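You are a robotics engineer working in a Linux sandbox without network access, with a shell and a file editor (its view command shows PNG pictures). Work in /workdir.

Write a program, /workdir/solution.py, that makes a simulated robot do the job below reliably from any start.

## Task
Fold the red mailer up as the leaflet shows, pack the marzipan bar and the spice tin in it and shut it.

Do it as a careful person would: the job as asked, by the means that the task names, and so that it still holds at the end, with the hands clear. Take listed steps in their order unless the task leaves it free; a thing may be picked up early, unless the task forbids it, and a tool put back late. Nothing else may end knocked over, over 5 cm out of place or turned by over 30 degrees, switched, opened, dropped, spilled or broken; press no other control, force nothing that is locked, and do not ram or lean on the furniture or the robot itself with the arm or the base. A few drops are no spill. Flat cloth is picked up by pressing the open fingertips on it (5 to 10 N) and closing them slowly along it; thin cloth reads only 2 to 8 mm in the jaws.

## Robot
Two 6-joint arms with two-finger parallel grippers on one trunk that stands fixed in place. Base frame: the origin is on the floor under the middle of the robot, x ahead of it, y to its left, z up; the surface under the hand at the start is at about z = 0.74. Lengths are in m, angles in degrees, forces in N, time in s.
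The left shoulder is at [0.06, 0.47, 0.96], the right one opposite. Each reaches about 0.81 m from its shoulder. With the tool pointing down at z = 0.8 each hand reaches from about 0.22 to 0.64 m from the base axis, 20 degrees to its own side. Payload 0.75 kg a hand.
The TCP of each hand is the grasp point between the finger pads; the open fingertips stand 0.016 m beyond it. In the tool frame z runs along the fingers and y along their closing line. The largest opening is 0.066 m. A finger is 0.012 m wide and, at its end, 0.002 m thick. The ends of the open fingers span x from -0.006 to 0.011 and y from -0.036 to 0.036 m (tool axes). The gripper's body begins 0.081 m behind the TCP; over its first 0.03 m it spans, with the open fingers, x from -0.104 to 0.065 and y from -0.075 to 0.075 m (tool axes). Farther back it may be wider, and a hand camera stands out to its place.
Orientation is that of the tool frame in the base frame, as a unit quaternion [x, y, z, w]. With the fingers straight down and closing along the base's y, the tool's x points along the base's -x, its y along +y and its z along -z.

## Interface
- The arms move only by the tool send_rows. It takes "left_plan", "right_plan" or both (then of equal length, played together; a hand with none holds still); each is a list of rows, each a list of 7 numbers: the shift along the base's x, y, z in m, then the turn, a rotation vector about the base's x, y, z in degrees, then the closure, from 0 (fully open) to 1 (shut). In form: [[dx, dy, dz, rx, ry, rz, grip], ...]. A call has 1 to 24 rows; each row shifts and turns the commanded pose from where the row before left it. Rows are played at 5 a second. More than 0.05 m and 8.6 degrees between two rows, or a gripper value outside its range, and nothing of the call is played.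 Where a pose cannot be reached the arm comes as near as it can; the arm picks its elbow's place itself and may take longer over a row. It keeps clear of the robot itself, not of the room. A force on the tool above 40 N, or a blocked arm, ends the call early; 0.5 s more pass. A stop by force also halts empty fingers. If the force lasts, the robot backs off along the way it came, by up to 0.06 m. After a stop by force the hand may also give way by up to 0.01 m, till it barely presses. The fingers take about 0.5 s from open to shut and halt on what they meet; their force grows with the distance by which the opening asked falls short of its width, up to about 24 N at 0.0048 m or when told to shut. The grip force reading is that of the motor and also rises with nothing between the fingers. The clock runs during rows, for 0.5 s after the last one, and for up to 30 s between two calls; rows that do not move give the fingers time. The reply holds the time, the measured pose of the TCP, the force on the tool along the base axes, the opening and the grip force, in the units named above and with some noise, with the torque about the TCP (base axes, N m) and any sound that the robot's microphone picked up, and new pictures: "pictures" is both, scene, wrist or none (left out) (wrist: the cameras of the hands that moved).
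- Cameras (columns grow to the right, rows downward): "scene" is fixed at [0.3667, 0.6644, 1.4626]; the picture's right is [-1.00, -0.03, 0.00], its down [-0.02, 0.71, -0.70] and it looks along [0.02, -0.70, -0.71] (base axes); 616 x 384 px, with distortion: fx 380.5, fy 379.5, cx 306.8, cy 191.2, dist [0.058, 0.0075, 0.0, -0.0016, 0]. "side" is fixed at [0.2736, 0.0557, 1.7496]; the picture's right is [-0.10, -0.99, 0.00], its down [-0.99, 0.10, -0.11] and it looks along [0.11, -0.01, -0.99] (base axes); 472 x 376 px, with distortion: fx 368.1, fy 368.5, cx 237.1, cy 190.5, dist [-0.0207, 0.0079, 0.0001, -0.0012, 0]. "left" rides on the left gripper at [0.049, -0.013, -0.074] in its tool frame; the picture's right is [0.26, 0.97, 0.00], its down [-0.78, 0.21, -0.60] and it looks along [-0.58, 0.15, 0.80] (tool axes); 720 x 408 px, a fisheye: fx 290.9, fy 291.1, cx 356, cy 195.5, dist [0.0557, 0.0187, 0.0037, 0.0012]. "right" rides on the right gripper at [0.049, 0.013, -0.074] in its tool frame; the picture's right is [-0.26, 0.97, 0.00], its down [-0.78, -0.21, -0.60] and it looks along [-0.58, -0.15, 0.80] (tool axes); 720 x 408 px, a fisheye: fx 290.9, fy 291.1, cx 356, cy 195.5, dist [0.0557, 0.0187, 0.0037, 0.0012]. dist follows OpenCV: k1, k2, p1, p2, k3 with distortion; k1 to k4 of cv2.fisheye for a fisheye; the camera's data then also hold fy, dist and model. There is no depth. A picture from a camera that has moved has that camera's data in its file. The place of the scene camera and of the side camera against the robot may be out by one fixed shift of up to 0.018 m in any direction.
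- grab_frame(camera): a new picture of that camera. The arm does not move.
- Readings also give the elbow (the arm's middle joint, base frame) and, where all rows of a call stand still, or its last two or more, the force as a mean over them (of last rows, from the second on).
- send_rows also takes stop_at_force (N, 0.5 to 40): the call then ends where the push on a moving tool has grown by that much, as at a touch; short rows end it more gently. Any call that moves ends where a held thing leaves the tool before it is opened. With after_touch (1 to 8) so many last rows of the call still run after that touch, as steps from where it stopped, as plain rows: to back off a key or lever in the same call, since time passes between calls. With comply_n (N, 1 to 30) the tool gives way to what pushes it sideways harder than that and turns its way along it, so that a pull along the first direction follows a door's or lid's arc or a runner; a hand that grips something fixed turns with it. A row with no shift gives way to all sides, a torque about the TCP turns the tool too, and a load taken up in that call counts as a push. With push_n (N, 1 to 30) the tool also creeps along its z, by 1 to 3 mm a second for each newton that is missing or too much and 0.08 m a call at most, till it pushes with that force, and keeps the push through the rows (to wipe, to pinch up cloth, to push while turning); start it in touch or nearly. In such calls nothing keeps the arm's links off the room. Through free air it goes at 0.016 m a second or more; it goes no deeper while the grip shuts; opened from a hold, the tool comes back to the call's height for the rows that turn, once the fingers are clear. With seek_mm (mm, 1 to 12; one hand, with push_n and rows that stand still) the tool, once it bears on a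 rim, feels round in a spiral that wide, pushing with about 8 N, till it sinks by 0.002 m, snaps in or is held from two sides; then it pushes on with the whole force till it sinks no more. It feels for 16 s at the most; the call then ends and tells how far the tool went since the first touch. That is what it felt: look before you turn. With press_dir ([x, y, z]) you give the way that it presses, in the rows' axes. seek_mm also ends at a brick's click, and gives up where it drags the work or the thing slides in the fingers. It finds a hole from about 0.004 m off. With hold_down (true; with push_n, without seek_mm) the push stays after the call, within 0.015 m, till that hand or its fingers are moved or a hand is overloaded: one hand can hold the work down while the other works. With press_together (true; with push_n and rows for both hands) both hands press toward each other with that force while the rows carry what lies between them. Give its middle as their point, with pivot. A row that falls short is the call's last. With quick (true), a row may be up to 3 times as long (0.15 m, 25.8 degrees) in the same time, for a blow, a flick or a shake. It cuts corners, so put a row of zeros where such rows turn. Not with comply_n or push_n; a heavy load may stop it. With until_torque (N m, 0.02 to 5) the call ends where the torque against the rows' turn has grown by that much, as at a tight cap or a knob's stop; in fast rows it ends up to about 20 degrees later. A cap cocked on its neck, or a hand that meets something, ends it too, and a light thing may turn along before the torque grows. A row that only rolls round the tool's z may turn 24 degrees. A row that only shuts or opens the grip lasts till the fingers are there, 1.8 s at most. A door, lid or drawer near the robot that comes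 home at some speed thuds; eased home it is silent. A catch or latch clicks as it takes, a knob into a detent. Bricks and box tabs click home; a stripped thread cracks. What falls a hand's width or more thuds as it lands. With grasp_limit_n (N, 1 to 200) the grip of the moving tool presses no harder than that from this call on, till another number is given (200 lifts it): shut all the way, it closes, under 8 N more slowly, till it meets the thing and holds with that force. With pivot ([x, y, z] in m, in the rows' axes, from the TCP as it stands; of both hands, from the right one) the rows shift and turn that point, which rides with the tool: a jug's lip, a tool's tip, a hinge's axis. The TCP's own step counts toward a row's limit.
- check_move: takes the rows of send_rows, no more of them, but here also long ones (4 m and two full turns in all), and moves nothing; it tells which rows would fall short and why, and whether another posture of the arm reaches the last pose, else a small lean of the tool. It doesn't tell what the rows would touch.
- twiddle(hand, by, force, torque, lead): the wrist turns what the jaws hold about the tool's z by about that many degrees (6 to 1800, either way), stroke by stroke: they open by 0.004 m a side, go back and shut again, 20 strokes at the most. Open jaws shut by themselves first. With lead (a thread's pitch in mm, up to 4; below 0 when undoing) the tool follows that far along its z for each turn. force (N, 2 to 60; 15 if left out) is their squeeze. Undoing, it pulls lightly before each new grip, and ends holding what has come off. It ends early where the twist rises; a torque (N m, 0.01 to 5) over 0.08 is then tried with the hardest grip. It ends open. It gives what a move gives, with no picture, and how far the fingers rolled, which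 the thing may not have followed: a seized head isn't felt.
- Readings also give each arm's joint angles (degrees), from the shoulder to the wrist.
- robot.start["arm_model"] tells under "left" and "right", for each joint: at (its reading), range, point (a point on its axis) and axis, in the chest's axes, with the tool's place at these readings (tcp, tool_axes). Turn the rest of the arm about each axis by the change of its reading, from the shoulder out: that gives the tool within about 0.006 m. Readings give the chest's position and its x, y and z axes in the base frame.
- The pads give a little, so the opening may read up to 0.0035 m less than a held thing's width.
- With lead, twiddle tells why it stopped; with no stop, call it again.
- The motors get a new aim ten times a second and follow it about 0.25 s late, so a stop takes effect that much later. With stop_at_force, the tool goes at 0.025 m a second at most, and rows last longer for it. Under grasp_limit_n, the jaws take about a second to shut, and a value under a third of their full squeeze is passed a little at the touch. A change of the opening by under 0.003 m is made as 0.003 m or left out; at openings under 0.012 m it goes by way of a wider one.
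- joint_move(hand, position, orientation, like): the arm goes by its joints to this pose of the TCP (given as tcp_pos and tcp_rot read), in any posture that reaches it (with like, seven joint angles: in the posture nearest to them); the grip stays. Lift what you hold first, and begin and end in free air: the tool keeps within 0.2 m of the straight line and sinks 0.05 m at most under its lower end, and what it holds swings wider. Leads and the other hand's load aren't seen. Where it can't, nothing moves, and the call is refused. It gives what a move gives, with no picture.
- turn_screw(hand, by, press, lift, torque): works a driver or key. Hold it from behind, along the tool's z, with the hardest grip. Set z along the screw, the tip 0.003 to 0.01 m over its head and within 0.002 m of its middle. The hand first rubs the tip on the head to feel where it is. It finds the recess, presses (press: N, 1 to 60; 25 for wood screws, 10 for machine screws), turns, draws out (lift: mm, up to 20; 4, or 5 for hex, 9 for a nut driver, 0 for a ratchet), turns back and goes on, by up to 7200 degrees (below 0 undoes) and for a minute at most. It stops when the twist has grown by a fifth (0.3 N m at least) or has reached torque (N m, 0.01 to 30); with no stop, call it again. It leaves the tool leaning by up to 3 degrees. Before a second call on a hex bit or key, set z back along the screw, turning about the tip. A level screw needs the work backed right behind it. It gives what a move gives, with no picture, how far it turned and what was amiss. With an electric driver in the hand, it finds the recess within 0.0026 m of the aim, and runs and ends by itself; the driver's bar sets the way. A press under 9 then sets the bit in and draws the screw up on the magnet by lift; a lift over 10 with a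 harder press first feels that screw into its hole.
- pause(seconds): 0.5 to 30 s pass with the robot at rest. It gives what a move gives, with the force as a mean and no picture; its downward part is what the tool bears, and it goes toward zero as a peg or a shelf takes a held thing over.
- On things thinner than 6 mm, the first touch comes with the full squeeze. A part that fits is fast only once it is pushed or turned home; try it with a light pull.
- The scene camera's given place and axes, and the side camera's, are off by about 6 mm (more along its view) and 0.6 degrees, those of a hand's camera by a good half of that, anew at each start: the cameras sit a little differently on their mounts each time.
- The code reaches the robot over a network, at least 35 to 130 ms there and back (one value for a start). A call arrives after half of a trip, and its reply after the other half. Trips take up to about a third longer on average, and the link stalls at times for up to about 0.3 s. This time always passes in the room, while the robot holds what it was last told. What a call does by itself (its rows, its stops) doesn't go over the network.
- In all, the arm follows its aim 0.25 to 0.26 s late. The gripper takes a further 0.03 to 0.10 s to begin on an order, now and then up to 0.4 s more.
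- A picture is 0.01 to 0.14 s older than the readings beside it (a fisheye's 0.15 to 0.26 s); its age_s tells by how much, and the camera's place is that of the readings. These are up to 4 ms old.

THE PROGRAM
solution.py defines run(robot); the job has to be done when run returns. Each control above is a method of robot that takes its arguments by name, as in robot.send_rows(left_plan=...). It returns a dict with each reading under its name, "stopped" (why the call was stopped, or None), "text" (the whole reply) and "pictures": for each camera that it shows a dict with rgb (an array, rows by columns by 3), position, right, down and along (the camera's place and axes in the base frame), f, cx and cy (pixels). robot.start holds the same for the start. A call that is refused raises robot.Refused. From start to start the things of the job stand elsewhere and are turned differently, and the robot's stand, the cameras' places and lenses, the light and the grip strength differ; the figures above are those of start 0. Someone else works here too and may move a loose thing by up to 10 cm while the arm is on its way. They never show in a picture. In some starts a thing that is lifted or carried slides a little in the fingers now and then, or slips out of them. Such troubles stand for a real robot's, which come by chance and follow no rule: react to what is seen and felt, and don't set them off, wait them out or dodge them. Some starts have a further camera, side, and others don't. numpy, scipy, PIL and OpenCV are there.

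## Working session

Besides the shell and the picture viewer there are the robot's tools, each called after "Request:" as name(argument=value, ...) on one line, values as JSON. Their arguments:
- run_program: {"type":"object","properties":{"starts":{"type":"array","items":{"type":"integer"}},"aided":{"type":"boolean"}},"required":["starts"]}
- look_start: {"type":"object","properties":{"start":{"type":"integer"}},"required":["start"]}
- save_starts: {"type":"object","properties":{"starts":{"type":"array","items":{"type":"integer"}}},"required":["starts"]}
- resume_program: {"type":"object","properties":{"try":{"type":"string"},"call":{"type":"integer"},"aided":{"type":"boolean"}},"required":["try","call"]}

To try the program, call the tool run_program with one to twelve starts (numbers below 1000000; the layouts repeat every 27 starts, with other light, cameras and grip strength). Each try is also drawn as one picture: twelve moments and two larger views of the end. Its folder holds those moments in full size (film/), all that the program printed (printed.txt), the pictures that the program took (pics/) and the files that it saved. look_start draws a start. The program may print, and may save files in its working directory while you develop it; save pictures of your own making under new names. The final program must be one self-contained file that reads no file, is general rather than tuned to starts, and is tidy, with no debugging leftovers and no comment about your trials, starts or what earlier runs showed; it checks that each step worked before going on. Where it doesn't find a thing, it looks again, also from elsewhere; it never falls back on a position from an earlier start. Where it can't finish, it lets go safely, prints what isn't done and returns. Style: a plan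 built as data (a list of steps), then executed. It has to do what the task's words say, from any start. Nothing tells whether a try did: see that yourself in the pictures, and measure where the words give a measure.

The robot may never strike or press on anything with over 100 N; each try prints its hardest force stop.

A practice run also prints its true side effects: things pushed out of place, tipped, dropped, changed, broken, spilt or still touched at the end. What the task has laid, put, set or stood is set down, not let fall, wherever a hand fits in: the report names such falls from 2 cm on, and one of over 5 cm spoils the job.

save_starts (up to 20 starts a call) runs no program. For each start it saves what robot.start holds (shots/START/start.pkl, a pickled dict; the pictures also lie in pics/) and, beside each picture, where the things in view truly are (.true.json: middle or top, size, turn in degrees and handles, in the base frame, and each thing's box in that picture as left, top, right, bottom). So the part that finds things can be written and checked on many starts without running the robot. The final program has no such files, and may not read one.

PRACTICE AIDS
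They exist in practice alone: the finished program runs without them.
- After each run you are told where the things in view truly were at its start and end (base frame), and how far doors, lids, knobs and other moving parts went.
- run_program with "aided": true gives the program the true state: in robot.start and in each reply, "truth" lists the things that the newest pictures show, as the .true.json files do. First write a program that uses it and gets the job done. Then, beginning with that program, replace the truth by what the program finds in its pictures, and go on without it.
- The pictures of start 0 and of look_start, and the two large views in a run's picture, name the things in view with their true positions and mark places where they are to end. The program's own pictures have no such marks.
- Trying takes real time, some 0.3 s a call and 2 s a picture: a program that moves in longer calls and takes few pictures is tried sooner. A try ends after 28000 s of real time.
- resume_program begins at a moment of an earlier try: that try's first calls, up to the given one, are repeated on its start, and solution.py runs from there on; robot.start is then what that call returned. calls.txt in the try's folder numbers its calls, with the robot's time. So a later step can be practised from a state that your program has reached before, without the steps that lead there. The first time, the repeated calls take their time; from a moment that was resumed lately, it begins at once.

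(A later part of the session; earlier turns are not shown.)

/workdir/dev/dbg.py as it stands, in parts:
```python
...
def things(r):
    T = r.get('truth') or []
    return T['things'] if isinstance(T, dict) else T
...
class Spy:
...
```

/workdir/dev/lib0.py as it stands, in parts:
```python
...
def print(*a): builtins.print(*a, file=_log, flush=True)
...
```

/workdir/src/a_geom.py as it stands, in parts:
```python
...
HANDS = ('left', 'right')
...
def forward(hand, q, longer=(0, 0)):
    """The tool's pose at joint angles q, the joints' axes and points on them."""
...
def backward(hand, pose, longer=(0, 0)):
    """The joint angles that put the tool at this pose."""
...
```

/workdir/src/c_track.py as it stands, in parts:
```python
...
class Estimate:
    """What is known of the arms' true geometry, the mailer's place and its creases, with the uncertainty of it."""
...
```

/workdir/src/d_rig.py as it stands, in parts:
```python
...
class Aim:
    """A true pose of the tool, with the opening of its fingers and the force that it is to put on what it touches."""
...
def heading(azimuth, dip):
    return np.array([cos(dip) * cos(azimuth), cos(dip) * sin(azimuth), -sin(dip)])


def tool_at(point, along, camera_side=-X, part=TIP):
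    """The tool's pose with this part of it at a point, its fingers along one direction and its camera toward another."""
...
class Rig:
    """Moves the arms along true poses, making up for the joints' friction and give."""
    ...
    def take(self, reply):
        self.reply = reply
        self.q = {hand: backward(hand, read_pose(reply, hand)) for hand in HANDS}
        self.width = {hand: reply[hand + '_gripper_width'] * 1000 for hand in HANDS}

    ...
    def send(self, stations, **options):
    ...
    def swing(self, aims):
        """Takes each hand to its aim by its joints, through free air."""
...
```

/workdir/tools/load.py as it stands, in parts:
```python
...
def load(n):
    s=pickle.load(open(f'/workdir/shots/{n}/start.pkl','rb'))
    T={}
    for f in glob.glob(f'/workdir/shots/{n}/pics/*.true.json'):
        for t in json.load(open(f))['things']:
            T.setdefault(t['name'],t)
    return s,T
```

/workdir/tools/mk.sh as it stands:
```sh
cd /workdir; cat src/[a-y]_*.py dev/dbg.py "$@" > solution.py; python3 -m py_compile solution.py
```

Request:
run_program(starts=[5,20,6], aided=true)

```text
start 5: the program crashed; ended at 28 s after 20 calls; force stops 1, the hardest at 45 N; side effects: none; picture: runs/011_start5/film.png
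truly, at the start (base frame, m): red mailer middle [0.318, -0.026, 0.741], turned -97.0 degrees; marzipan bar middle [0.429, 0.366, 0.749], turned -18.0 degrees; red mailer inside top [0.322, -0.026, 0.743], turned -97.0 degrees; spice tin middle [0.493, -0.297, 0.749], turned 163.0 degrees; red mailer left wall top middle [0.337, 0.138, 0.741], turned to 0.0 degrees (shut 90.0, open 0.0); red mailer left outer wall middle [0.333, 0.103, 0.741], turned to -0.0 degrees (shut 90.0, open 0.0); red mailer left inner wall middle [0.341, 0.172, 0.741], turned to 0.0 degrees (shut 90.0, open 0.0); red mailer left front ear middle [0.246, 0.104, 0.741], turned to -0.0 degrees (shut 90.0, open 0.0); red mailer left back ear middle [0.418, 0.083, 0.741], turned to 0.0 degrees (shut 90.0, open 0.0); red mailer front wall middle [0.231, -0.015, 0.741], turned to 0.0 degrees (shut 90.0, open 0.0); red mailer back wall middle [0.405, -0.036, 0.741], turned to -0.0 degrees (shut 90.0, open 0.0); red mailer left lid wing middle [0.504, 0.063, 0.741], turned to 0.0 degrees (shut 90.0, open 0.0); red mailer right outer wall middle [0.302, -0.155, 0.741], turned to -0.0 degrees (shut 90.0, open 0.0); red mailer right wall top middle [0.298, -0.189, 0.741], turned to 0.0 degrees (shut 90.0, open 0.0); red mailer right inner wall middle [0.294, -0.223, 0.741], turned to 0.0 degrees (shut 90.0, open 0.0); red mailer right back ear middle [0.389, -0.155, 0.741], turned to 0.0 degrees (shut 90.0, open 0.0)
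truly, at the end (base frame, m): red mailer middle [0.318, -0.026, 0.741], turned -97.0 degrees; marzipan bar middle [0.429, 0.366, 0.749], turned -18.0 degrees; red mailer inside top [0.322, -0.026, 0.743], turned -97.0 degrees; spice tin middle [0.493, -0.297, 0.749], turned 163.0 degrees; red mailer left back ear middle [0.419, 0.083, 0.742], turned to 0.1 degrees (shut 90.0, open 0.0); red mailer back wall middle [0.406, -0.036, 0.742], turned to 0.0 degrees (shut 90.0, open 0.0); red mailer left outer wall middle [0.334, 0.104, 0.742], turned to 0.0 degrees (shut 90.0, open 0.0); red mailer left wall top middle [0.338, 0.138, 0.742], turned to -0.0 degrees (shut 90.0, open 0.0); red mailer left lid wing middle [0.505, 0.063, 0.742], turned to 0.0 degrees (shut 90.0, open 0.0); red mailer left inner wall middle [0.342, 0.172, 0.742], turned to -0.0 degrees (shut 90.0, open 0.0); red mailer right back ear middle [0.39, -0.155, 0.742], turned to 0.0 degrees (shut 90.0, open 0.0); red mailer right outer wall middle [0.303, -0.155, 0.742], turned to 0.1 degrees (shut 90.0, open 0.0); red mailer front wall middle [0.231, -0.015, 0.742], turned to 0.0 degrees (shut 90.0, open 0.0); red mailer lid middle [0.491, -0.047, 0.742], turned to -0.0 degrees (shut 90.0, open 0.0); red mailer right wall top middle [0.298, -0.189, 0.742], turned to -0.0 degrees (shut 90.0, open 0.0); red mailer right front ear middle [0.218, -0.134, 0.742], turned to 0.0 degrees (shut 90.0, open 0.0)
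truly, parts that move: red mailer left wall top turns from 90 (shut) to 0 (open) degrees: 0 at the start, 0 to 0 on the way, -0 at the end; red mailer left outer wall turns from 90 (shut) to 0 (open) degrees: -0 at the start, -0 to -0 on the way, 0 at the end; red mailer left inner wall turns from 90 (shut) to 0 (open) degrees: 0 at the start, 0 to 0 on the way, -0 at the end; red mailer left front ear turns from 90 (shut) to 0 (open) degrees: -0 at the start, -0 to -0 on the way, -0 at the end; red mailer left back ear turns from 90 (shut) to 0 (open) degrees: 0 at the start, 0 to 0.1 on the way, 0.1 at the end; red mailer front wall turns from 90 (shut) to 0 (open) degrees: 0 at the start, 0 to 0 on the way, 0 at the end; red mailer back wall turns from 90 (shut) to 0 (open) degrees: -0 at the start, -0 to -0 on the way, 0 at the end; red mailer left lid wing turns from 90 (shut) to 0 (open) degrees: 0 at the start, 0 to 0 on the way, 0 at the end
Traceback (most recent call last):
  File "solution.py", line 649, in run
    rig.follow({'left': [lift(hy+r0, z0,(0,-push,-1))]*2}, pace=1); rep(rig,'left','push',keys,low)
    ~~~~~~~~~~^^^^^^^^^^^^^^^^^^^^^^^^^^^^^^^^^^^^^^^^^^^^^^^^^^^^
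  File "solution.py", line 546, in follow
    self.send(stations, **options)
    ~~~~~~~~~^^^^^^^^^^^^^^^^^^^^^
  File "solution.py", line 529, in send
    raise Trouble(f"a move was stopped ({self.reply['stopped']})")
<run_path>.Trouble: a move was stopped (stopped in row 4 (right hand): the force on the tool passed its limit at 45 N (the readings are from after the stop); the commanded pose is now the measured one)

start 20: the program crashed; ended at 28 s after 20 calls; force stops 1, the hardest at 40 N; side effects: none; picture: runs/011_start20/film.png
truly, at the start (base frame, m): red mailer middle [0.353, 0.016, 0.741], turned -94.0 degrees; marzipan bar middle [0.4, 0.388, 0.749], turned -38.0 degrees; red mailer inside top [0.357, 0.016, 0.743], turned -94.0 degrees; spice tin middle [0.433, -0.27, 0.749], turned -153.0 degrees; red mailer right back ear middle [0.43, -0.11, 0.741], turned to 0.0 degrees (shut 90.0, open 0.0); red mailer right outer wall middle [0.343, -0.113, 0.741], turned to -0.0 degrees (shut 90.0, open 0.0); red mailer right wall top middle [0.341, -0.148, 0.741], turned to 0.0 degrees (shut 90.0, open 0.0); red mailer right inner wall middle [0.338, -0.182, 0.741], turned to 0.0 degrees (shut 90.0, open 0.0); red mailer right lid wing middle [0.519, -0.107, 0.741], turned to 0.0 degrees (shut 90.0, open 0.0); red mailer right front ear middle [0.258, -0.097, 0.741], turned to -0.0 degrees (shut 90.0, open 0.0); red mailer back wall middle [0.441, 0.01, 0.741], turned to -0.0 degrees (shut 90.0, open 0.0); red mailer lid middle [0.527, 0.003, 0.741], turned to -0.0 degrees (shut 90.0, open 0.0); red mailer front wall middle [0.265, 0.023, 0.741], turned to 0.0 degrees (shut 90.0, open 0.0); red mailer left outer wall middle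 [0.362, 0.146, 0.741], turned to -0.0 degrees (shut 90.0, open 0.0); red mailer left front ear middle [0.275, 0.142, 0.741], turned to -0.0 degrees (shut 90.0, open 0.0); red mailer left wall top middle [0.365, 0.181, 0.741], turned to 0.0 degrees (shut 90.0, open 0.0)
truly, at the end (base frame, m): red mailer middle [0.353, 0.017, 0.742], turned -94.0 degrees; marzipan bar middle [0.4, 0.388, 0.749], turned -38.0 degrees; red mailer inside top [0.357, 0.017, 0.743], turned -94.0 degrees; spice tin middle [0.433, -0.27, 0.749], turned -153.0 degrees; red mailer left back ear middle [0.449, 0.13, 0.742], turned to 0.0 degrees (shut 90.0, open 0.0); red mailer back wall middle [0.441, 0.01, 0.742], turned to 0.0 degrees (shut 90.0, open 0.0); red mailer left outer wall middle [0.363, 0.147, 0.742], turned to 0.0 degrees (shut 90.0, open 0.0); red mailer left lid wing middle [0.536, 0.114, 0.742], turned to 0.0 degrees (shut 90.0, open 0.0); red mailer left wall top middle [0.366, 0.181, 0.742], turned to -0.0 degrees (shut 90.0, open 0.0); red mailer left inner wall middle [0.368, 0.215, 0.742], turned to -0.0 degrees (shut 90.0, open 0.0); red mailer right back ear middle [0.431, -0.109, 0.742], turned to 0.0 degrees (shut 90.0, open 0.0); red mailer right outer wall middle [0.344, -0.113, 0.742], turned to 0.1 degrees (shut 90.0, open 0.0); red mailer front wall middle [0.266, 0.024, 0.742], turned to 0.3 degrees (shut 90.0, open 0.0); red mailer lid middle [0.527, 0.004, 0.742], turned to -0.0 degrees (shut 90.0, open 0.0); red mailer right wall top middle [0.341, -0.147, 0.742], turned to 0.0 degrees (shut 90.0, open 0.0); red mailer right front ear middle [0.258, -0.096, 0.742], turned to 0.0 degrees (shut 90.0, open 0.0)
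truly, parts that move: red mailer right back ear turns from 90 (shut) to 0 (open) degrees: 0 at the start, 0 to 0 on the way, 0 at the end; red mailer right outer wall turns from 90 (shut) to 0 (open) degrees: -0 at the start, -0 to 0.1 on the way, 0.1 at the end; red mailer right wall top turns from 90 (shut) to 0 (open) degrees: 0 at the start, 0 to 0 on the way, 0 at the end; red mailer right inner wall turns from 90 (shut) to 0 (open) degrees: 0 at the start, 0 to 0 on the way, 0 at the end; red mailer right lid wing turns from 90 (shut) to 0 (open) degrees: 0 at the start, 0 to 0 on the way, 0 at the end; red mailer right front ear turns from 90 (shut) to 0 (open) degrees: -0 at the start, -0 to -0 on the way, 0 at the end; red mailer back wall turns from 90 (shut) to 0 (open) degrees: -0 at the start, -0 to -0 on the way, 0 at the end; red mailer lid turns from 90 (shut) to 0 (open) degrees: -0 at the start, -0 to -0 on the way, -0 at the end
Traceback (most recent call last):
  File "solution.py", line 649, in run
    rig.follow({'left': [lift(hy+r0, z0,(0,-push,-1))]*2}, pace=1); rep(rig,'left','push',keys,low)
    ~~~~~~~~~~^^^^^^^^^^^^^^^^^^^^^^^^^^^^^^^^^^^^^^^^^^^^^^^^^^^^
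  File "solution.py", line 546, in follow
    self.send(stations, **options)
    ~~~~~~~~~^^^^^^^^^^^^^^^^^^^^^
  File "solution.py", line 529, in send
    raise Trouble(f"a move was stopped ({self.reply['stopped']})")
<run_path>.Trouble: a move was stopped (stopped in row 4 (right hand): the force on the tool passed its limit at 40 N (the readings are from after the stop); the commanded pose is now the measured one)

start 6: the program ran to its end; ended at 96 s after 51 calls; force stops 0; side effects: gift mailer is still touched; picture: runs/011_start6/film.png
truly, at the start (base frame, m): red mailer middle [0.335, 0.011, 0.741], turned -84.0 degrees; marzipan bar middle [0.344, 0.32, 0.749], turned -40.0 degrees; red mailer inside top [0.339, 0.011, 0.743], turned -84.0 degrees; spice tin middle [0.406, -0.344, 0.749], turned -148.0 degrees; red mailer left outer wall middle [0.322, 0.14, 0.741], turned to -0.0 degrees (shut 90.0, open 0.0); red mailer right outer wall middle [0.348, -0.119, 0.741], turned to -0.0 degrees (shut 90.0, open 0.0); red mailer right wall top middle [0.351, -0.153, 0.741], turned to 0.0 degrees (shut 90.0, open 0.0); red mailer left wall top middle [0.318, 0.175, 0.741], turned to 0.0 degrees (shut 90.0, open 0.0); red mailer right inner wall middle [0.355, -0.187, 0.741], turned to 0.0 degrees (shut 90.0, open 0.0); red mailer left back ear middle [0.409, 0.139, 0.741], turned to 0.0 degrees (shut 90.0, open 0.0); red mailer right front ear middle [0.261, -0.117, 0.741], turned to -0.0 degrees (shut 90.0, open 0.0); red mailer left front ear middle [0.237, 0.121, 0.741], turned to -0.0 degrees (shut 90.0, open 0.0); red mailer left inner wall middle [0.315, 0.209, 0.741], turned to 0.0 degrees (shut 90.0, open 0.0); red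 mailer right back ear middle [0.433, -0.1, 0.741], turned to 0.0 degrees (shut 90.0, open 0.0); red mailer back wall middle [0.423, 0.02, 0.741], turned to -0.0 degrees (shut 90.0, open 0.0); red mailer front wall middle [0.247, 0.002, 0.741], turned to 0.0 degrees (shut 90.0, open 0.0)
truly, at the end (base frame, m): red mailer middle [0.34, 0.013, 0.741], turned -87.0 degrees; marzipan bar middle [0.344, 0.32, 0.749], turned -40.0 degrees; red mailer inside top [0.344, 0.014, 0.743], turned -87.0 degrees; spice tin middle [0.406, -0.344, 0.749], turned -148.0 degrees; red mailer back wall middle [0.428, 0.018, 0.741], turned to 0.0 degrees (shut 90.0, open 0.0); red mailer left lid wing middle [0.509, 0.132, 0.743], turned to 3.6 degrees (shut 90.0, open 0.0); red mailer lid middle [0.514, 0.022, 0.742], turned to -0.0 degrees (shut 90.0, open 0.0); red mailer right back ear middle [0.432, -0.102, 0.742], turned to 0.0 degrees (shut 90.0, open 0.0); red mailer right outer wall middle [0.346, -0.117, 0.742], turned to 0.2 degrees (shut 90.0, open 0.0); red mailer tuck flap middle [0.597, 0.026, 0.742], turned to 0.1 degrees (shut 90.0, open 0.0); red mailer front wall middle [0.252, 0.009, 0.742], turned to 0.1 degrees (shut 90.0, open 0.0); red mailer left back ear middle [0.421, 0.137, 0.742], turned to 0.0 degrees (shut 90.0, open 0.0); red mailer right wall top middle [0.348, -0.151, 0.742], turned to -0.0 degrees (shut 90.0, open 0.0); red mailer left outer wall middle [0.333, 0.143, 0.742], turned to 0.0 degrees (shut 90.0, open 0.0); red mailer right front ear middle [0.259, -0.111, 0.742], turned to 0.0 degrees (shut 90.0, open 0.0); red mailer right lid wing middle [0.52, -0.088, 0.742], turned to 0.0 degrees (shut 90.0, open 0.0)
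truly, parts that move: red mailer left outer wall turns from 90 (shut) to 0 (open) degrees: -0 at the start, -0 to -0 on the way, 0 at the end; red mailer right outer wall turns from 90 (shut) to 0 (open) degrees: -0 at the start, -0 to 0.2 on the way, 0.2 at the end; red mailer right wall top turns from 90 (shut) to 0 (open) degrees: 0 at the start, 0 to 0 on the way, -0 at the end; red mailer left wall top turns from 90 (shut) to 0 (open) degrees: 0 at the start, 0 to 0 on the way, 0 at the end; red mailer right inner wall turns from 90 (shut) to 0 (open) degrees: 0 at the start, 0 to 0 on the way, 0 at the end; red mailer left back ear turns from 90 (shut) to 0 (open) degrees: 0 at the start, 0 to 0 on the way, 0 at the end; red mailer right front ear turns from 90 (shut) to 0 (open) degrees: -0 at the start, -0 to -0 on the way, 0 at the end; red mailer left front ear turns from 90 (shut) to 0 (open) degrees: -0 at the start, -0 to -0 on the way, -0 at the end
```

```bash
cd /workdir; cat runs/011_start5/log.txt runs/011_start20/log.txt | cut -c1-220; cat runs/011_start6/log.txt | cut -c1-200
```

```text
miss [-1.   2.2 -0.3] [-1.7 -3.  -1. ]
miss [-2.7  1.6  1.3] [-2.1 -1.3  0.1]
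miss [-3.2  2.6 -2.7] [-3.3 -3.2 -2.8]
miss [-1.1 -0.6 -0.2] [-2.  -1.6 -2.5]
[199, 232, 196, 242, 197, 177, 113, 144] [0.2, 0.18, 0.15, 0.2, 0.24, 0.19, 0.19, 0.2] [318.2 -28.3 740.   -0.    0.   -7.5] (318,-26,741 y-7 t0) 
KEPT cal call 12 t 14.8
near l tip [ 78.2 150.3   4.3] miss [-4.4  1.7 -2.6] F [-7  4  6] (318,-26,741 y-7 t0) Lbe=0.0 B=-0.0 lid=-0.0
near r tip [ 28.1 -14.2   6.2] miss [-1.9 -4.2 -1.8] F [-2 -4  4] (318,-26,741 y-7 t0) Lbe=0.0 B=-0.0 lid=-0.0
settled l tip [ 79.6 149.6   4.4] miss [-2.9  0.9 -2.7] F [-7  4  2] (318,-26,741 y-7 t0) Lbe=0.0 B=-0.0 lid=-0.0
settled r tip [ 28.  -14.9   3.6] miss [-2.  -4.9 -4.4] F [-5 -7  3] (318,-26,741 y-7 t0) Lbe=0.0 B=-0.0 lid=-0.0
down l tip [ 84.6 148.1   0.8] miss [ 1.7  0.6 -0.6] F [-2  2  9] (318,-25,741 y-7 t0) Lbe=0.0 B=0.0 lid=-0.0
down r tip [ 28.8 -12.7   1.7] miss [-1.2 -2.7 -1.1] F [ 0 -4 38] (318,-25,741 y-7 t0) Lbe=0.0 B=0.0 lid=-0.0
   TEXT stops so far: 1, the hardest at 45 N
   TEXT stopped in row 4 (right hand): the force on the tool passed its limit at 45 N (the readings are from after the stop); the commanded pose is now the measured one
miss [-1.6  2.7 -0.8] [-0.3  0.7  2.7]
miss [-0.4  2.3  1.9] [-3.  -1.5  1.2]
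miss [-3.1  4.7 -2.3] [-0.9 -2.6 -1.7]
miss [-2.   1.9 -1.4] [-2.1 -1.2 -1.7]
[214, 222, 237, 177, 217, 217, 132, 152] [0.2, 0.23, 0.28, 0.23, 0.32, 0.26, 0.16, 0.19] [356.1  19.8 740.    0.    0.   -3.8] (353,16,741 y-4 t0) 
KEPT cal call 12 t 14.8
near l tip [ 79.5 150.7   5.5] miss [-3.1  2.2 -1.4] F [-7  4  4] (353,16,741 y-4 t0) Lbe=0.0 B=-0.0 lid=-0.0
near r tip [ 28.5 -14.1   5.5] miss [-1.5 -4.1 -2.5] F [1 2 4] (353,16,741 y-4 t0) Lbe=0.0 B=-0.0 lid=-0.0
settled l tip [ 79.4 149.7   4.5] miss [-3.3  1.1 -2.4] F [-8  5  5] (353,16,741 y-4 t0) Lbe=0.0 B=-0.0 lid=-0.0
settled r tip [ 28.5 -14.    4. ] miss [-1.5 -4.  -4. ] F [ -8 -10   4] (353,16,741 y-4 t0) Lbe=0.0 B=-0.0 lid=-0.0
down l tip [ 86.2 147.8   1.6] miss [3.4 0.5 0.4] F [-5  5 12] (354,18,741 y-4 t0) Lbe=0.0 B=0.0 lid=0.0
down r tip [ 28.7 -10.2   2.5] miss [-1.3 -0.2 -0.3] F [-6 -8 36] (354,18,741 y-4 t0) Lbe=0.0 B=0.0 lid=0.0
   TEXT stops so far: 1, the hardest at 40 N
   TEXT stopped in row 4 (right hand): the force on the tool passed its limit at 40 N (the readings are from after the stop); the commanded pose is now the measured one
miss [-1.4  1.9  2. ] [-1.3 -2.   0.9]
miss [-2.   1.3  2.3] [-2.6 -1.9  1.1]
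miss [-4.9  3.5 -1.3] [-2.8 -3.5 -2.8]
miss [-2.7  0.4 -0.9] [-1.6 -0.3 -1.3]
[236, 219, 279, 239, 221, 224, 137, 152] [0.2, 0.29, 0.24, 0.23, 0.74, 0.22, 0.19, 0.14] [337.1   9.5 740.    0.   -0.    5.9] (335,11,741 y6 t0) 
KEPT cal call 12 t 15.0
near l tip [182.7 144.9   2.6] miss [-4.8  2.7 -4.4] F [-9  4  5] (335,11,741 y6 t0) Lw=0.0 B=-0.0 lid=-0.0
near r tip [ 28.  -12.2   4.5] miss [-2.  -2.2 -3.5] F [0 1 4] (335,11,741 y6 t0) Lw=0.0 B=-0.0 lid=-0.0
settled l tip [185.4 143.4   3.8] miss [-2.1  1.1 -3.3] F [ 0  0 -6] (335,11,741 y6 t0) Lw=0.0 B=-0.0 lid=-0.0
settled r tip [ 27.6 -12.7   3.7] miss [-2.4 -2.7 -4.3] F [-8 -8  2] (335,11,741 y6 t0) Lw=0.0 B=-0.0 lid=-0.0
down l tip [187.  142.3   0.8] miss [-0.6  1.3 -0.5] F [-13   6  15] (336,12,741 y6 t0) Lw=-0.0 B=0.0 lid=0.0
down r tip [ 29.7 -10.3   2.1] miss [-0.3 -0.3 -0.7] F [-1 -3 33] (336,12,741 y6 t0) Lw=-0.0 B=0.0 lid=0.0
push l tip [188.  139.5   1.2] miss [0.4 0.6 0.6] F [-9  9  7] (336,12,741 y6 t0) Lw=-0.0 B=0.0 lid=0.0
arc5 l tip [182.5 139.5   1.6] miss [-5.3  0.3 -3.7] F [11  3 -8] (336,12,741 y6 t0) Lw=-0.0 B=0.0 lid=0.0
arc10 l tip [180.4 139.3   2. ] miss [-7.   0.5 -8. ] F [ 11   1 -10] (336,13,741 y6 t0) Lw=-0.0 B=0.0 lid=-0.0
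arc20 l tip [181.4 137.9   8.9] miss [ -6.    1.4 -10. ] F [ 0  6 -9] (336,13,741 y5 t0) Lw=6.8 B=0.0 lid=-0.0
arc30 l tip [182.5 136.1  14.5] miss [ -5.1   3.3 -12.8] F [ 4  5 -8] (337,13,741 y5 t0) Lw=12.7 B=0.0 lid=-0.0
arc40 l tip [183.  134.9  17.5] miss [ -4.3   7.1 -17.4] F [ 2  6 -8] (337,13,741 y5 t0) Lw=16.2 B=0.1 lid=-0.1
back35 l tip [179.3 132.1  18.6] miss [ -8.1   1.7 -12.6] F [ 7 -2 -2] (337,13,741 y5 t0) Lw=1.5 B=0.0 lid=0.1
back30 l tip [176.3 128.2  19.3] miss [-11.5  -4.3  -7.8] F [ 4 -3  0] (337,13,741 y5 t0) Lw=1.5 B=0.0 lid=0.1
back25 l tip [177.2 129.9  17.5] miss [-10.7  -4.8  -5.6] F [ 4 -2  2] (337,13,741 y5 t0) Lw=1.5 B=0.0 lid=0.1
back20 l tip [177.2 130.2  15.6] miss [-10.7  -6.1  -3. ] F [ 1 -1  3] (337,13,741 y5 t0) Lw=1.5 B=0.0 lid=0.1
off l tip [182.3 149.1  17.8] miss [-5.4  1.4 -5.1] F [12 -4 -8] (337,13,741 y5 t0) Lw=1.5 B=0.0 lid=0.1
low l tip [187.9 146.3   1.4] miss [ 0.1  1.1 -0.4] F [-10   4   4] (337,13,741 y5 t0) Lw=1.5 B=0.0 lid=0.1
KEPT low call 36 t 46.1
under l tip [196.4 136.2   1.3] miss [ 9.1 12.1 -0.4] F [-13  12  10] (337,13,741 y5 t0) Lw=1.5 B=0.0 lid=-0.0
fold50 l tip [194.7 128.1  21.1] miss [ 7.4 15.1 -8.9] F [-2  6 -8] (339,13,741 y3 t0) Lw=19.8 B=0.1 lid=-0.1
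   rest l tip [187.5 124.1   7. ] miss [-0.6 -0.4  0.5] F [-11   3   5] (340,13,741 y3 t0) Lw=3.0 B=0.0 lid=-0.0
fold70 l tip [186.6 100.4  31.9] miss [-1.4 -0.9 -4.8] F [ 0  1 -6] (340,13,741 y3 t0) Lw=3.6 B=0.0 lid=-0.0
   rest l tip [187.9 123.3   7.3] miss [-0.2 -1.2  0.8] F [-11   2   6] (340,13,741 y3 t0) Lw=3.4 B=0.0 lid=-0.0
fold90 l tip [188.7  86.5  38.6] miss [ 0.6 -1.8 -0.8] F [-13   6   3] (340,13,741 y3 t0) Lw=3.6 B=0.0 lid=-0.0
   rest l tip [183.5 121.   15.9] miss [-4.2  0.3 -3.4] F [ 3 -2  4] (340,13,741 y3 t0) Lw=3.6 B=0.0 lid=-0.0
fold110 l tip [188.5  74.3  36. ] miss [ 0.3 -1.1 -1.7] F [-13   7   2] (340,13,741 y3 t0) Lw=3.6 B=0.0 lid=-0.0
   rest l tip [184.  112.8  26. ] miss [-3.7  0.3 -3.6] F [ 3 -2  3] (340,13,741 y3 t0) Lw=3.6 B=0.0 lid=-0.0
fold130 l tip [188.   62.7  30. ] miss [-0.1 -1.  -1.5] F [-15  10   1] (340,13,741 y3 t0) Lw=3.6 B=0.0 lid=-0.0
   rest l tip [184.9 103.4  28.7] miss [-2.7  1.9 -8. ] F [ 5 -3  1] (340,13,741 y3 t0) Lw=3.6 B=0.0 lid=-0.0
fold150 l tip [188.3  54.9  19.6] miss [ 0.2  0.1 -2. ] F [-16  12   2] (340,13,741 y3 t0) Lw=3.6 B=0.0 lid=-0.0
   rest l tip [187.   91.8  30.3] miss [-0.7  3.2 -9.4] F [14 -7 -8] (340,13,741 y3 t0) Lw=3.6 B=0.0 lid=-0.0
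fold170 l tip [189.8  50.6   7.4] miss [ 1.8  0.7 -2.1] F [-15  10   4] (340,13,741 y3 t0) Lw=3.6 B=0.0 lid=-0.0
   rest l tip [186.3  78.8  28.2] miss [-1.4  3.3 -9.6] F [ 16 -10  -6] (340,13,741 y3 t0) Lw=3.6 B=0.0 lid=-0.0
KEPT end call 51 t 95.7
```

View /workdir/runs/011_start5/film/11_28s.png

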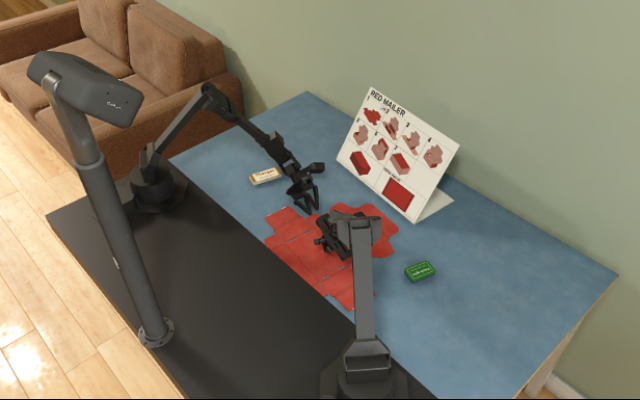

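```bash
cd /workdir && cat > dev/x2.py <<'P'
def run(robot):
    rig = Rig(Spy(robot)); s = robot.start; rig.estimate = E = Estimate({}); D = []
    m = [t for t in things(s) if t['name']=='red mailer'][0]; mode = {318:0, 353:1, 335:2}[round(m['centre'][0]*1000)]
    rig.slack = {h: np.zeros((2,6)) for h in HANDS}; rig.learn_slack = lambda h: None
    q0 = {'left': backward('left', tool_at((430,150,800), heading(-90,35))), 'right': backward('right', tool_at((370,-40,800), heading(90,70)))}
    def rec(tag): D.append((tag, rig.reply['time_s'], {h: (backward(h, rig.sent[h]), rig.q[h].copy(), rig.reply[h+'_ft_force'], rig.reply[h+'_torque'], rig.reply[h+'_joint angles']) for h in HANDS})); pickle.dump(D, open('id.pkl','wb'))
    def go(d, n=1, tag=''): rig.send({h: [(q0[h]+d, 66, np.zeros(3))]*n for h in HANDS}); rec(tag)
    def wait(t): rig.take(rig.robot.pause(seconds=t)); rec('wait')
    rig.swing({h: Aim(forward(h, q0[h])[0], 66) for h in HANDS}); rec('swing')
    for t in (0.5,1,2): wait(t)
    if mode == 0:
        for a in list(np.arange(0.2,2.1,0.2))+list(np.arange(1.8,-1.3,-0.2))+list(np.arange(-1,1.1,0.2)): go(a*np.array([0.6,1,-1,1,1,1]), tag='stair')
    if mode == 1:
        for a in (2,0,-2,-1,0,1,-1,0.5,-0.5,0.8):
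            go(a*np.array([0.6,1,-1,1,1,1]), tag='step'); wait(0.5); wait(1.5)
    if mode == 2:
        rng = np.random.default_rng(0); d = np.zeros(6)
        for i in range(50): d = d*0.8+rng.normal(0,0.6,6); go(d, tag='rand')
P
sh tools/mk.sh dev/x2.py
```

```text
(no output)
```

Request:
run_program(starts=[5,20,6], aided=true)

```text
start 5: the program ran to its end; ended at 39 s after 41 calls; force stops 0; side effects: none; picture: runs/012_start5/film.png
truly, at the start (base frame, m): red mailer middle [0.318, -0.026, 0.741], turned -97.0 degrees; marzipan bar middle [0.429, 0.366, 0.749], turned -18.0 degrees; red mailer inside top [0.322, -0.026, 0.743], turned -97.0 degrees; spice tin middle [0.493, -0.297, 0.749], turned 163.0 degrees; red mailer left wall top middle [0.337, 0.138, 0.741], turned to 0.0 degrees (shut 90.0, open 0.0); red mailer left outer wall middle [0.333, 0.103, 0.741], turned to -0.0 degrees (shut 90.0, open 0.0); red mailer left inner wall middle [0.341, 0.172, 0.741], turned to 0.0 degrees (shut 90.0, open 0.0); red mailer left front ear middle [0.246, 0.104, 0.741], turned to -0.0 degrees (shut 90.0, open 0.0); red mailer left back ear middle [0.418, 0.083, 0.741], turned to 0.0 degrees (shut 90.0, open 0.0); red mailer front wall middle [0.231, -0.015, 0.741], turned to 0.0 degrees (shut 90.0, open 0.0); red mailer back wall middle [0.405, -0.036, 0.741], turned to -0.0 degrees (shut 90.0, open 0.0); red mailer left lid wing middle [0.504, 0.063, 0.741], turned to 0.0 degrees (shut 90.0, open 0.0); red mailer right outer wall middle [0.302, -0.155, 0.741], turned to -0.0 degrees (shut 90.0, open 0.0); red mailer right wall top middle [0.298, -0.189, 0.741], turned to 0.0 degrees (shut 90.0, open 0.0); red mailer right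 inner wall middle [0.294, -0.223, 0.741], turned to 0.0 degrees (shut 90.0, open 0.0); red mailer right back ear middle [0.389, -0.155, 0.741], turned to 0.0 degrees (shut 90.0, open 0.0)
truly, at the end (base frame, m): red mailer middle [0.318, -0.026, 0.741], turned -97.0 degrees; marzipan bar middle [0.429, 0.366, 0.749], turned -18.0 degrees; red mailer inside top [0.322, -0.026, 0.743], turned -97.0 degrees; spice tin middle [0.493, -0.297, 0.749], turned 163.0 degrees; red mailer back wall middle [0.405, -0.036, 0.741], turned to -0.0 degrees (shut 90.0, open 0.0); red mailer left back ear middle [0.418, 0.083, 0.741], turned to 0.0 degrees (shut 90.0, open 0.0); red mailer left inner wall middle [0.341, 0.172, 0.741], turned to 0.0 degrees (shut 90.0, open 0.0); red mailer left wall top middle [0.337, 0.138, 0.741], turned to 0.0 degrees (shut 90.0, open 0.0); red mailer left outer wall middle [0.333, 0.103, 0.741], turned to -0.0 degrees (shut 90.0, open 0.0); red mailer right back ear middle [0.389, -0.155, 0.741], turned to 0.0 degrees (shut 90.0, open 0.0); red mailer right outer wall middle [0.302, -0.155, 0.741], turned to -0.0 degrees (shut 90.0, open 0.0); red mailer left lid wing middle [0.504, 0.063, 0.741], turned to 0.0 degrees (shut 90.0, open 0.0); red mailer lid middle [0.491, -0.047, 0.741], turned to -0.0 degrees (shut 90.0, open 0.0); red mailer front wall middle [0.231, -0.015, 0.741], turned to 0.0 degrees (shut 90.0, open 0.0); red mailer right wall top middle [0.298, -0.189, 0.741], turned to 0.0 degrees (shut 90.0, open 0.0); red mailer right lid wing middle [0.478, -0.156, 0.741], turned to 0.0 degrees (shut 90.0, open 0.0)
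truly, parts that move: red mailer left wall top turns from 90 (shut) to 0 (open) degrees: 0 at the start, 0 to 0 on the way, 0 at the end; red mailer left outer wall turns from 90 (shut) to 0 (open) degrees: -0 at the start, -0 to -0 on the way, -0 at the end; red mailer left inner wall turns from 90 (shut) to 0 (open) degrees: 0 at the start, 0 to 0 on the way, 0 at the end; red mailer left front ear turns from 90 (shut) to 0 (open) degrees: -0 at the start, -0 to -0 on the way, -0 at the end; red mailer left back ear turns from 90 (shut) to 0 (open) degrees: 0 at the start, 0 to 0 on the way, 0 at the end; red mailer front wall turns from 90 (shut) to 0 (open) degrees: 0 at the start, 0 to 0 on the way, 0 at the end; red mailer back wall turns from 90 (shut) to 0 (open) degrees: -0 at the start, -0 to -0 on the way, -0 at the end; red mailer left lid wing turns from 90 (shut) to 0 (open) degrees: 0 at the start, 0 to 0 on the way, 0 at the end

start 20: the program ran to its end; ended at 49 s after 34 calls; force stops 0; side effects: none; picture: runs/012_start20/film.png
truly, at the start (base frame, m): red mailer middle [0.353, 0.016, 0.741], turned -94.0 degrees; marzipan bar middle [0.4, 0.388, 0.749], turned -38.0 degrees; red mailer inside top [0.357, 0.016, 0.743], turned -94.0 degrees; spice tin middle [0.433, -0.27, 0.749], turned -153.0 degrees; red mailer right back ear middle [0.43, -0.11, 0.741], turned to 0.0 degrees (shut 90.0, open 0.0); red mailer right outer wall middle [0.343, -0.113, 0.741], turned to -0.0 degrees (shut 90.0, open 0.0); red mailer right wall top middle [0.341, -0.148, 0.741], turned to 0.0 degrees (shut 90.0, open 0.0); red mailer right inner wall middle [0.338, -0.182, 0.741], turned to 0.0 degrees (shut 90.0, open 0.0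); red mailer right lid wing middle [0.519, -0.107, 0.741], turned to 0.0 degrees (shut 90.0, open 0.0); red mailer right front ear middle [0.258, -0.097, 0.741], turned to -0.0 degrees (shut 90.0, open 0.0); red mailer back wall middle [0.441, 0.01, 0.741], turned to -0.0 degrees (shut 90.0, open 0.0); red mailer lid middle [0.527, 0.003, 0.741], turned to -0.0 degrees (shut 90.0, open 0.0); red mailer front wall middle [0.265, 0.023, 0.741], turned to 0.0 degrees (shut 90.0, open 0.0); red mailer left outer wall middle [0.362, 0.146, 0.741], turned to -0.0 degrees (shut 90.0, open 0.0); red mailer left front ear middle [0.275, 0.142, 0.741], turned to -0.0 degrees (shut 90.0, open 0.0); red mailer left wall top middle [0.365, 0.181, 0.741], turned to 0.0 degrees (shut 90.0, open 0.0)
truly, at the end (base frame, m): red mailer middle [0.353, 0.016, 0.741], turned -94.0 degrees; marzipan bar middle [0.4, 0.388, 0.749], turned -38.0 degrees; red mailer inside top [0.357, 0.016, 0.743], turned -94.0 degrees; spice tin middle [0.433, -0.27, 0.749], turned -153.0 degrees; red mailer left back ear middle [0.448, 0.13, 0.741], turned to 0.0 degrees (shut 90.0, open 0.0); red mailer left wall top middle [0.365, 0.181, 0.741], turned to 0.0 degrees (shut 90.0, open 0.0); red mailer left outer wall middle [0.362, 0.146, 0.741], turned to -0.0 degrees (shut 90.0, open 0.0); red mailer right outer wall middle [0.343, -0.113, 0.741], turned to -0.0 degrees (shut 90.0, open 0.0); red mailer left inner wall middle [0.367, 0.215, 0.741], turned to 0.0 degrees (shut 90.0, open 0.0); red mailer back wall middle [0.441, 0.01, 0.741], turned to -0.0 degrees (shut 90.0, open 0.0); red mailer right back ear middle [0.43, -0.11, 0.741], turned to 0.0 degrees (shut 90.0, open 0.0); red mailer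 right wall top middle [0.341, -0.148, 0.741], turned to 0.0 degrees (shut 90.0, open 0.0); red mailer left lid wing middle [0.535, 0.113, 0.741], turned to 0.0 degrees (shut 90.0, open 0.0); red mailer front wall middle [0.265, 0.023, 0.741], turned to 0.0 degrees (shut 90.0, open 0.0); red mailer right front ear middle [0.258, -0.097, 0.741], turned to -0.0 degrees (shut 90.0, open 0.0); red mailer right inner wall middle [0.338, -0.182, 0.741], turned to 0.0 degrees (shut 90.0, open 0.0)
truly, parts that move: red mailer right back ear turns from 90 (shut) to 0 (open) degrees: 0 at the start, 0 to 0 on the way, 0 at the end; red mailer right outer wall turns from 90 (shut) to 0 (open) degrees: -0 at the start, -0 to -0 on the way, -0 at the end; red mailer right wall top turns from 90 (shut) to 0 (open) degrees: 0 at the start, 0 to 0 on the way, 0 at the end; red mailer right inner wall turns from 90 (shut) to 0 (open) degrees: 0 at the start, 0 to 0 on the way, 0 at the end; red mailer right lid wing turns from 90 (shut) to 0 (open) degrees: 0 at the start, 0 to 0 on the way, 0 at the end; red mailer right front ear turns from 90 (shut) to 0 (open) degrees: -0 at the start, -0 to -0 on the way, -0 at the end; red mailer back wall turns from 90 (shut) to 0 (open) degrees: -0 at the start, -0 to -0 on the way, -0 at the end; red mailer lid turns from 90 (shut) to 0 (open) degrees: -0 at the start, -0 to -0 on the way, -0 at the end

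start 6: the program ran to its end; ended at 50 s after 54 calls; force stops 0; side effects: none; picture: runs/012_start6/film.png
truly, at the start (base frame, m): red mailer middle [0.335, 0.011, 0.741], turned -84.0 degrees; marzipan bar middle [0.344, 0.32, 0.749], turned -40.0 degrees; red mailer inside top [0.339, 0.011, 0.743], turned -84.0 degrees; spice tin middle [0.406, -0.344, 0.749], turned -148.0 degrees; red mailer left outer wall middle [0.322, 0.14, 0.741], turned to -0.0 degrees (shut 90.0, open 0.0); red mailer right outer wall middle [0.348, -0.119, 0.741], turned to -0.0 degrees (shut 90.0, open 0.0); red mailer right wall top middle [0.351, -0.153, 0.741], turned to 0.0 degrees (shut 90.0, open 0.0); red mailer left wall top middle [0.318, 0.175, 0.741], turned to 0.0 degrees (shut 90.0, open 0.0); red mailer right inner wall middle [0.355, -0.187, 0.741], turned to 0.0 degrees (shut 90.0, open 0.0); red mailer left back ear middle [0.409, 0.139, 0.741], turned to 0.0 degrees (shut 90.0, open 0.0); red mailer right front ear middle [0.261, -0.117, 0.741], turned to -0.0 degrees (shut 90.0, open 0.0); red mailer left front ear middle [0.237, 0.121, 0.741], turned to -0.0 degrees (shut 90.0, open 0.0); red mailer left inner wall middle [0.315, 0.209, 0.741], turned to 0.0 degrees (shut 90.0, open 0.0); red mailer right back ear middle [0.433, -0.1, 0.741], turned to 0.0 degrees (shut 90.0, open 0.0); red mailer back wall middle [0.423, 0.02, 0.741], turned to -0.0 degrees (shut 90.0, open 0.0); red mailer front wall middle [0.247, 0.002, 0.741], turned to 0.0 degrees (shut 90.0, open 0.0)
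truly, at the end (base frame, m): red mailer middle [0.335, 0.011, 0.741], turned -84.0 degrees; marzipan bar middle [0.344, 0.32, 0.749], turned -40.0 degrees; red mailer inside top [0.339, 0.011, 0.743], turned -84.0 degrees; spice tin middle [0.406, -0.344, 0.749], turned -148.0 degrees; red mailer left back ear middle [0.409, 0.139, 0.741], turned to 0.0 degrees (shut 90.0, open 0.0); red mailer left lid wing middle [0.498, 0.138, 0.741], turned to 0.0 degrees (shut 90.0, open 0.0); red mailer back wall middle [0.423, 0.02, 0.741], turned to -0.0 degrees (shut 90.0, open 0.0); red mailer right back ear middle [0.433, -0.1, 0.741], turned to 0.0 degrees (shut 90.0, open 0.0); red mailer right outer wall middle [0.348, -0.119, 0.741], turned to -0.0 degrees (shut 90.0, open 0.0); red mailer right wall top middle [0.351, -0.153, 0.741], turned to 0.0 degrees (shut 90.0, open 0.0); red mailer left outer wall middle [0.322, 0.14, 0.741], turned to -0.0 degrees (shut 90.0, open 0.0); red mailer left wall top middle [0.318, 0.175, 0.741], turned to 0.0 degrees (shut 90.0, open 0.0); red mailer lid middle [0.508, 0.028, 0.741], turned to -0.0 degrees (shut 90.0, open 0.0); red mailer left inner wall middle [0.315, 0.209, 0.741], turned to 0.0 degrees (shut 90.0, open 0.0); red mailer front wall middle [0.247, 0.002, 0.741], turned to 0.0 degrees (shut 90.0, open 0.0); red mailer right lid wing middle [0.52, -0.081, 0.741], turned to 0.0 degrees (shut 90.0, open 0.0)
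truly, parts that move: red mailer left outer wall turns from 90 (shut) to 0 (open) degrees: -0 at the start, -0 to -0 on the way, -0 at the end; red mailer right outer wall turns from 90 (shut) to 0 (open) degrees: -0 at the start, -0 to -0 on the way, -0 at the end; red mailer right wall top turns from 90 (shut) to 0 (open) degrees: 0 at the start, 0 to 0 on the way, 0 at the end; red mailer left wall top turns from 90 (shut) to 0 (open) degrees: 0 at the start, 0 to 0 on the way, 0 at the end; red mailer right inner wall turns from 90 (shut) to 0 (open) degrees: 0 at the start, 0 to 0 on the way, 0 at the end; red mailer left back ear turns from 90 (shut) to 0 (open) degrees: 0 at the start, 0 to 0 on the way, 0 at the end; red mailer right front ear turns from 90 (shut) to 0 (open) degrees: -0 at the start, -0 to -0 on the way, -0 at the end; red mailer left front ear turns from 90 (shut) to 0 (open) degrees: -0 at the start, -0 to -0 on the way, -0 at the end
```

```bash
cd /workdir; cat > /tmp/p.py <<'P'
import pickle,numpy as np,cv2
np.set_printoptions(precision=2,suppress=True,linewidth=200,floatmode='fixed')
im=np.full((1200,1600,3),255,np.uint8)
for r,(n,h) in enumerate([(5,'left'),(5,'right'),(20,'left'),(20,'right'),(6,'left'),(6,'right')]):
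    D=pickle.load(open(f'runs/012_start{n}/id.pkl','rb'))
    C=np.array([d[2][h][0] for d in D]); M=np.array([d[2][h][1] for d in D]); 
    for j in range(6):
        f=lambda i,v:(int(j*266+5+i*255/len(D)),int(r*200+100-(v-C[0,j])*40))
        for A,col in ((C,(200,0,0)),(M,(0,0,255))): cv2.polylines(im,[np.array([f(i,v) for i,v in enumerate(A[:,j])])],False,col,1,cv2.LINE_AA)
cv2.imwrite('out/a.png',im)
D=pickle.load(open(f'runs/012_start20/id.pkl','rb'))
for d in D[:16]: print(d[0],d[1],d[2]['left'][0]-d[2]['left'][1],d[2]['left'][2],d[2]['right'][0]-d[2]['right'][1],d[2]['right'][2])
P
python3 /tmp/p.py
```

```text
swing 3.6 [-0.01  0.52 -0.34  0.25 -0.48  0.03] [2.7, -0.9, 4.3] [ 0.16  0.90 -0.39  0.65  0.02 -0.79] [1.1, 1.4, 4.4]
wait 4.7 [-0.02  0.52 -0.60  0.78 -0.20 -0.07] [2.0, -0.1, 3.9] [ 0.15  0.88 -0.47  0.62  0.11 -0.76] [1.2, 1.4, 3.6]
wait 6.3 [-0.03  0.48 -0.65  0.85 -0.19 -0.18] [1.5, 0.5, 3.1] [ 0.15  0.89 -0.54  0.50  0.08 -0.67] [-0.1, 0.9, 4.3]
wait 8.8 [-0.02  0.51 -0.76  0.78 -0.14 -0.03] [0.7, -0.4, 3.8] [ 0.13  0.85 -0.65  0.45  0.22 -0.62] [1.1, -0.2, 2.9]
step 9.6 [-0.14  0.63 -1.78  1.67  0.12 -1.12] [-7.7, 1.6, 4.5] [ 0.31  1.11 -1.64 -0.18  0.80  0.46] [-7.6, -8.5, 2.8]
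wait 10.7 [-0.16  0.55 -1.59  1.43 -0.01 -0.95] [-7.7, 1.4, 3.9] [ 0.33  0.93 -1.32 -0.23  0.57  0.45] [-7.7, -8.7, 0.5]
wait 12.8 [-0.16  0.54 -1.54  1.39 -0.02 -0.89] [-6.4, 2.0, 3.9] [ 0.32  0.98 -1.42 -0.28  0.78  0.51] [-6.2, -6.6, 2.3]
step 13.6 [-0.38 -1.01 -0.59  0.58 -0.39 -0.52] [9.5, -2.3, -8.4] [ 0.16 -0.83 -0.45 -0.43  0.30 -0.06] [10.0, 10.1, -6.1]
wait 14.7 [-0.39 -0.95 -0.62  0.64 -0.33 -0.60] [8.6, -2.9, -8.7] [ 0.18 -0.79 -0.44 -0.21  0.26 -0.08] [6.9, 7.2, -5.6]
wait 16.8 [-0.39 -0.89 -0.65  0.63 -0.33 -0.57] [7.9, -2.3, -7.0] [ 0.20 -0.81 -0.41 -0.22  0.22  0.05] [5.7, 7.3, -5.8]
step 17.6 [-0.50 -1.18 -0.18  0.17 -0.74 -0.55] [9.7, -2.5, -7.9] [ 0.25 -1.20  0.41 -0.28 -0.44 -0.12] [10.0, 9.2, -5.0]
wait 18.6 [-0.44 -1.06 -0.46  0.74 -0.47 -0.55] [9.9, -2.3, -7.9] [ 0.28 -1.17  0.34 -0.30 -0.40 -0.07] [10.0, 9.6, -5.4]
wait 20.7 [-0.45 -1.00 -0.49  0.71 -0.48 -0.53] [8.8, -2.5, -7.4] [ 0.25 -1.09  0.24 -0.20 -0.29 -0.15] [8.9, 8.4, -4.4]
step 21.5 [-0.10  0.04 -1.42  1.27  0.10 -0.57] [-4.9, 1.3, -1.1] [ 0.21 -0.04 -0.51  0.36  0.07 -0.08] [-4.2, -4.4, -1.6]
wait 22.6 [-0.11 -0.01 -1.08  0.96 -0.11 -0.46] [-3.8, 0.8, -1.4] [ 0.23 -0.09 -0.35  0.27 -0.12 -0.03] [-4.5, -4.8, -2.2]
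wait 24.6 [-0.12  0.01 -1.02  0.88 -0.13 -0.35] [-3.1, -0.6, -1.1] [ 0.14 -0.11 -0.22  0.44 -0.11 -0.24] [-3.2, -4.1, -1.1]
```

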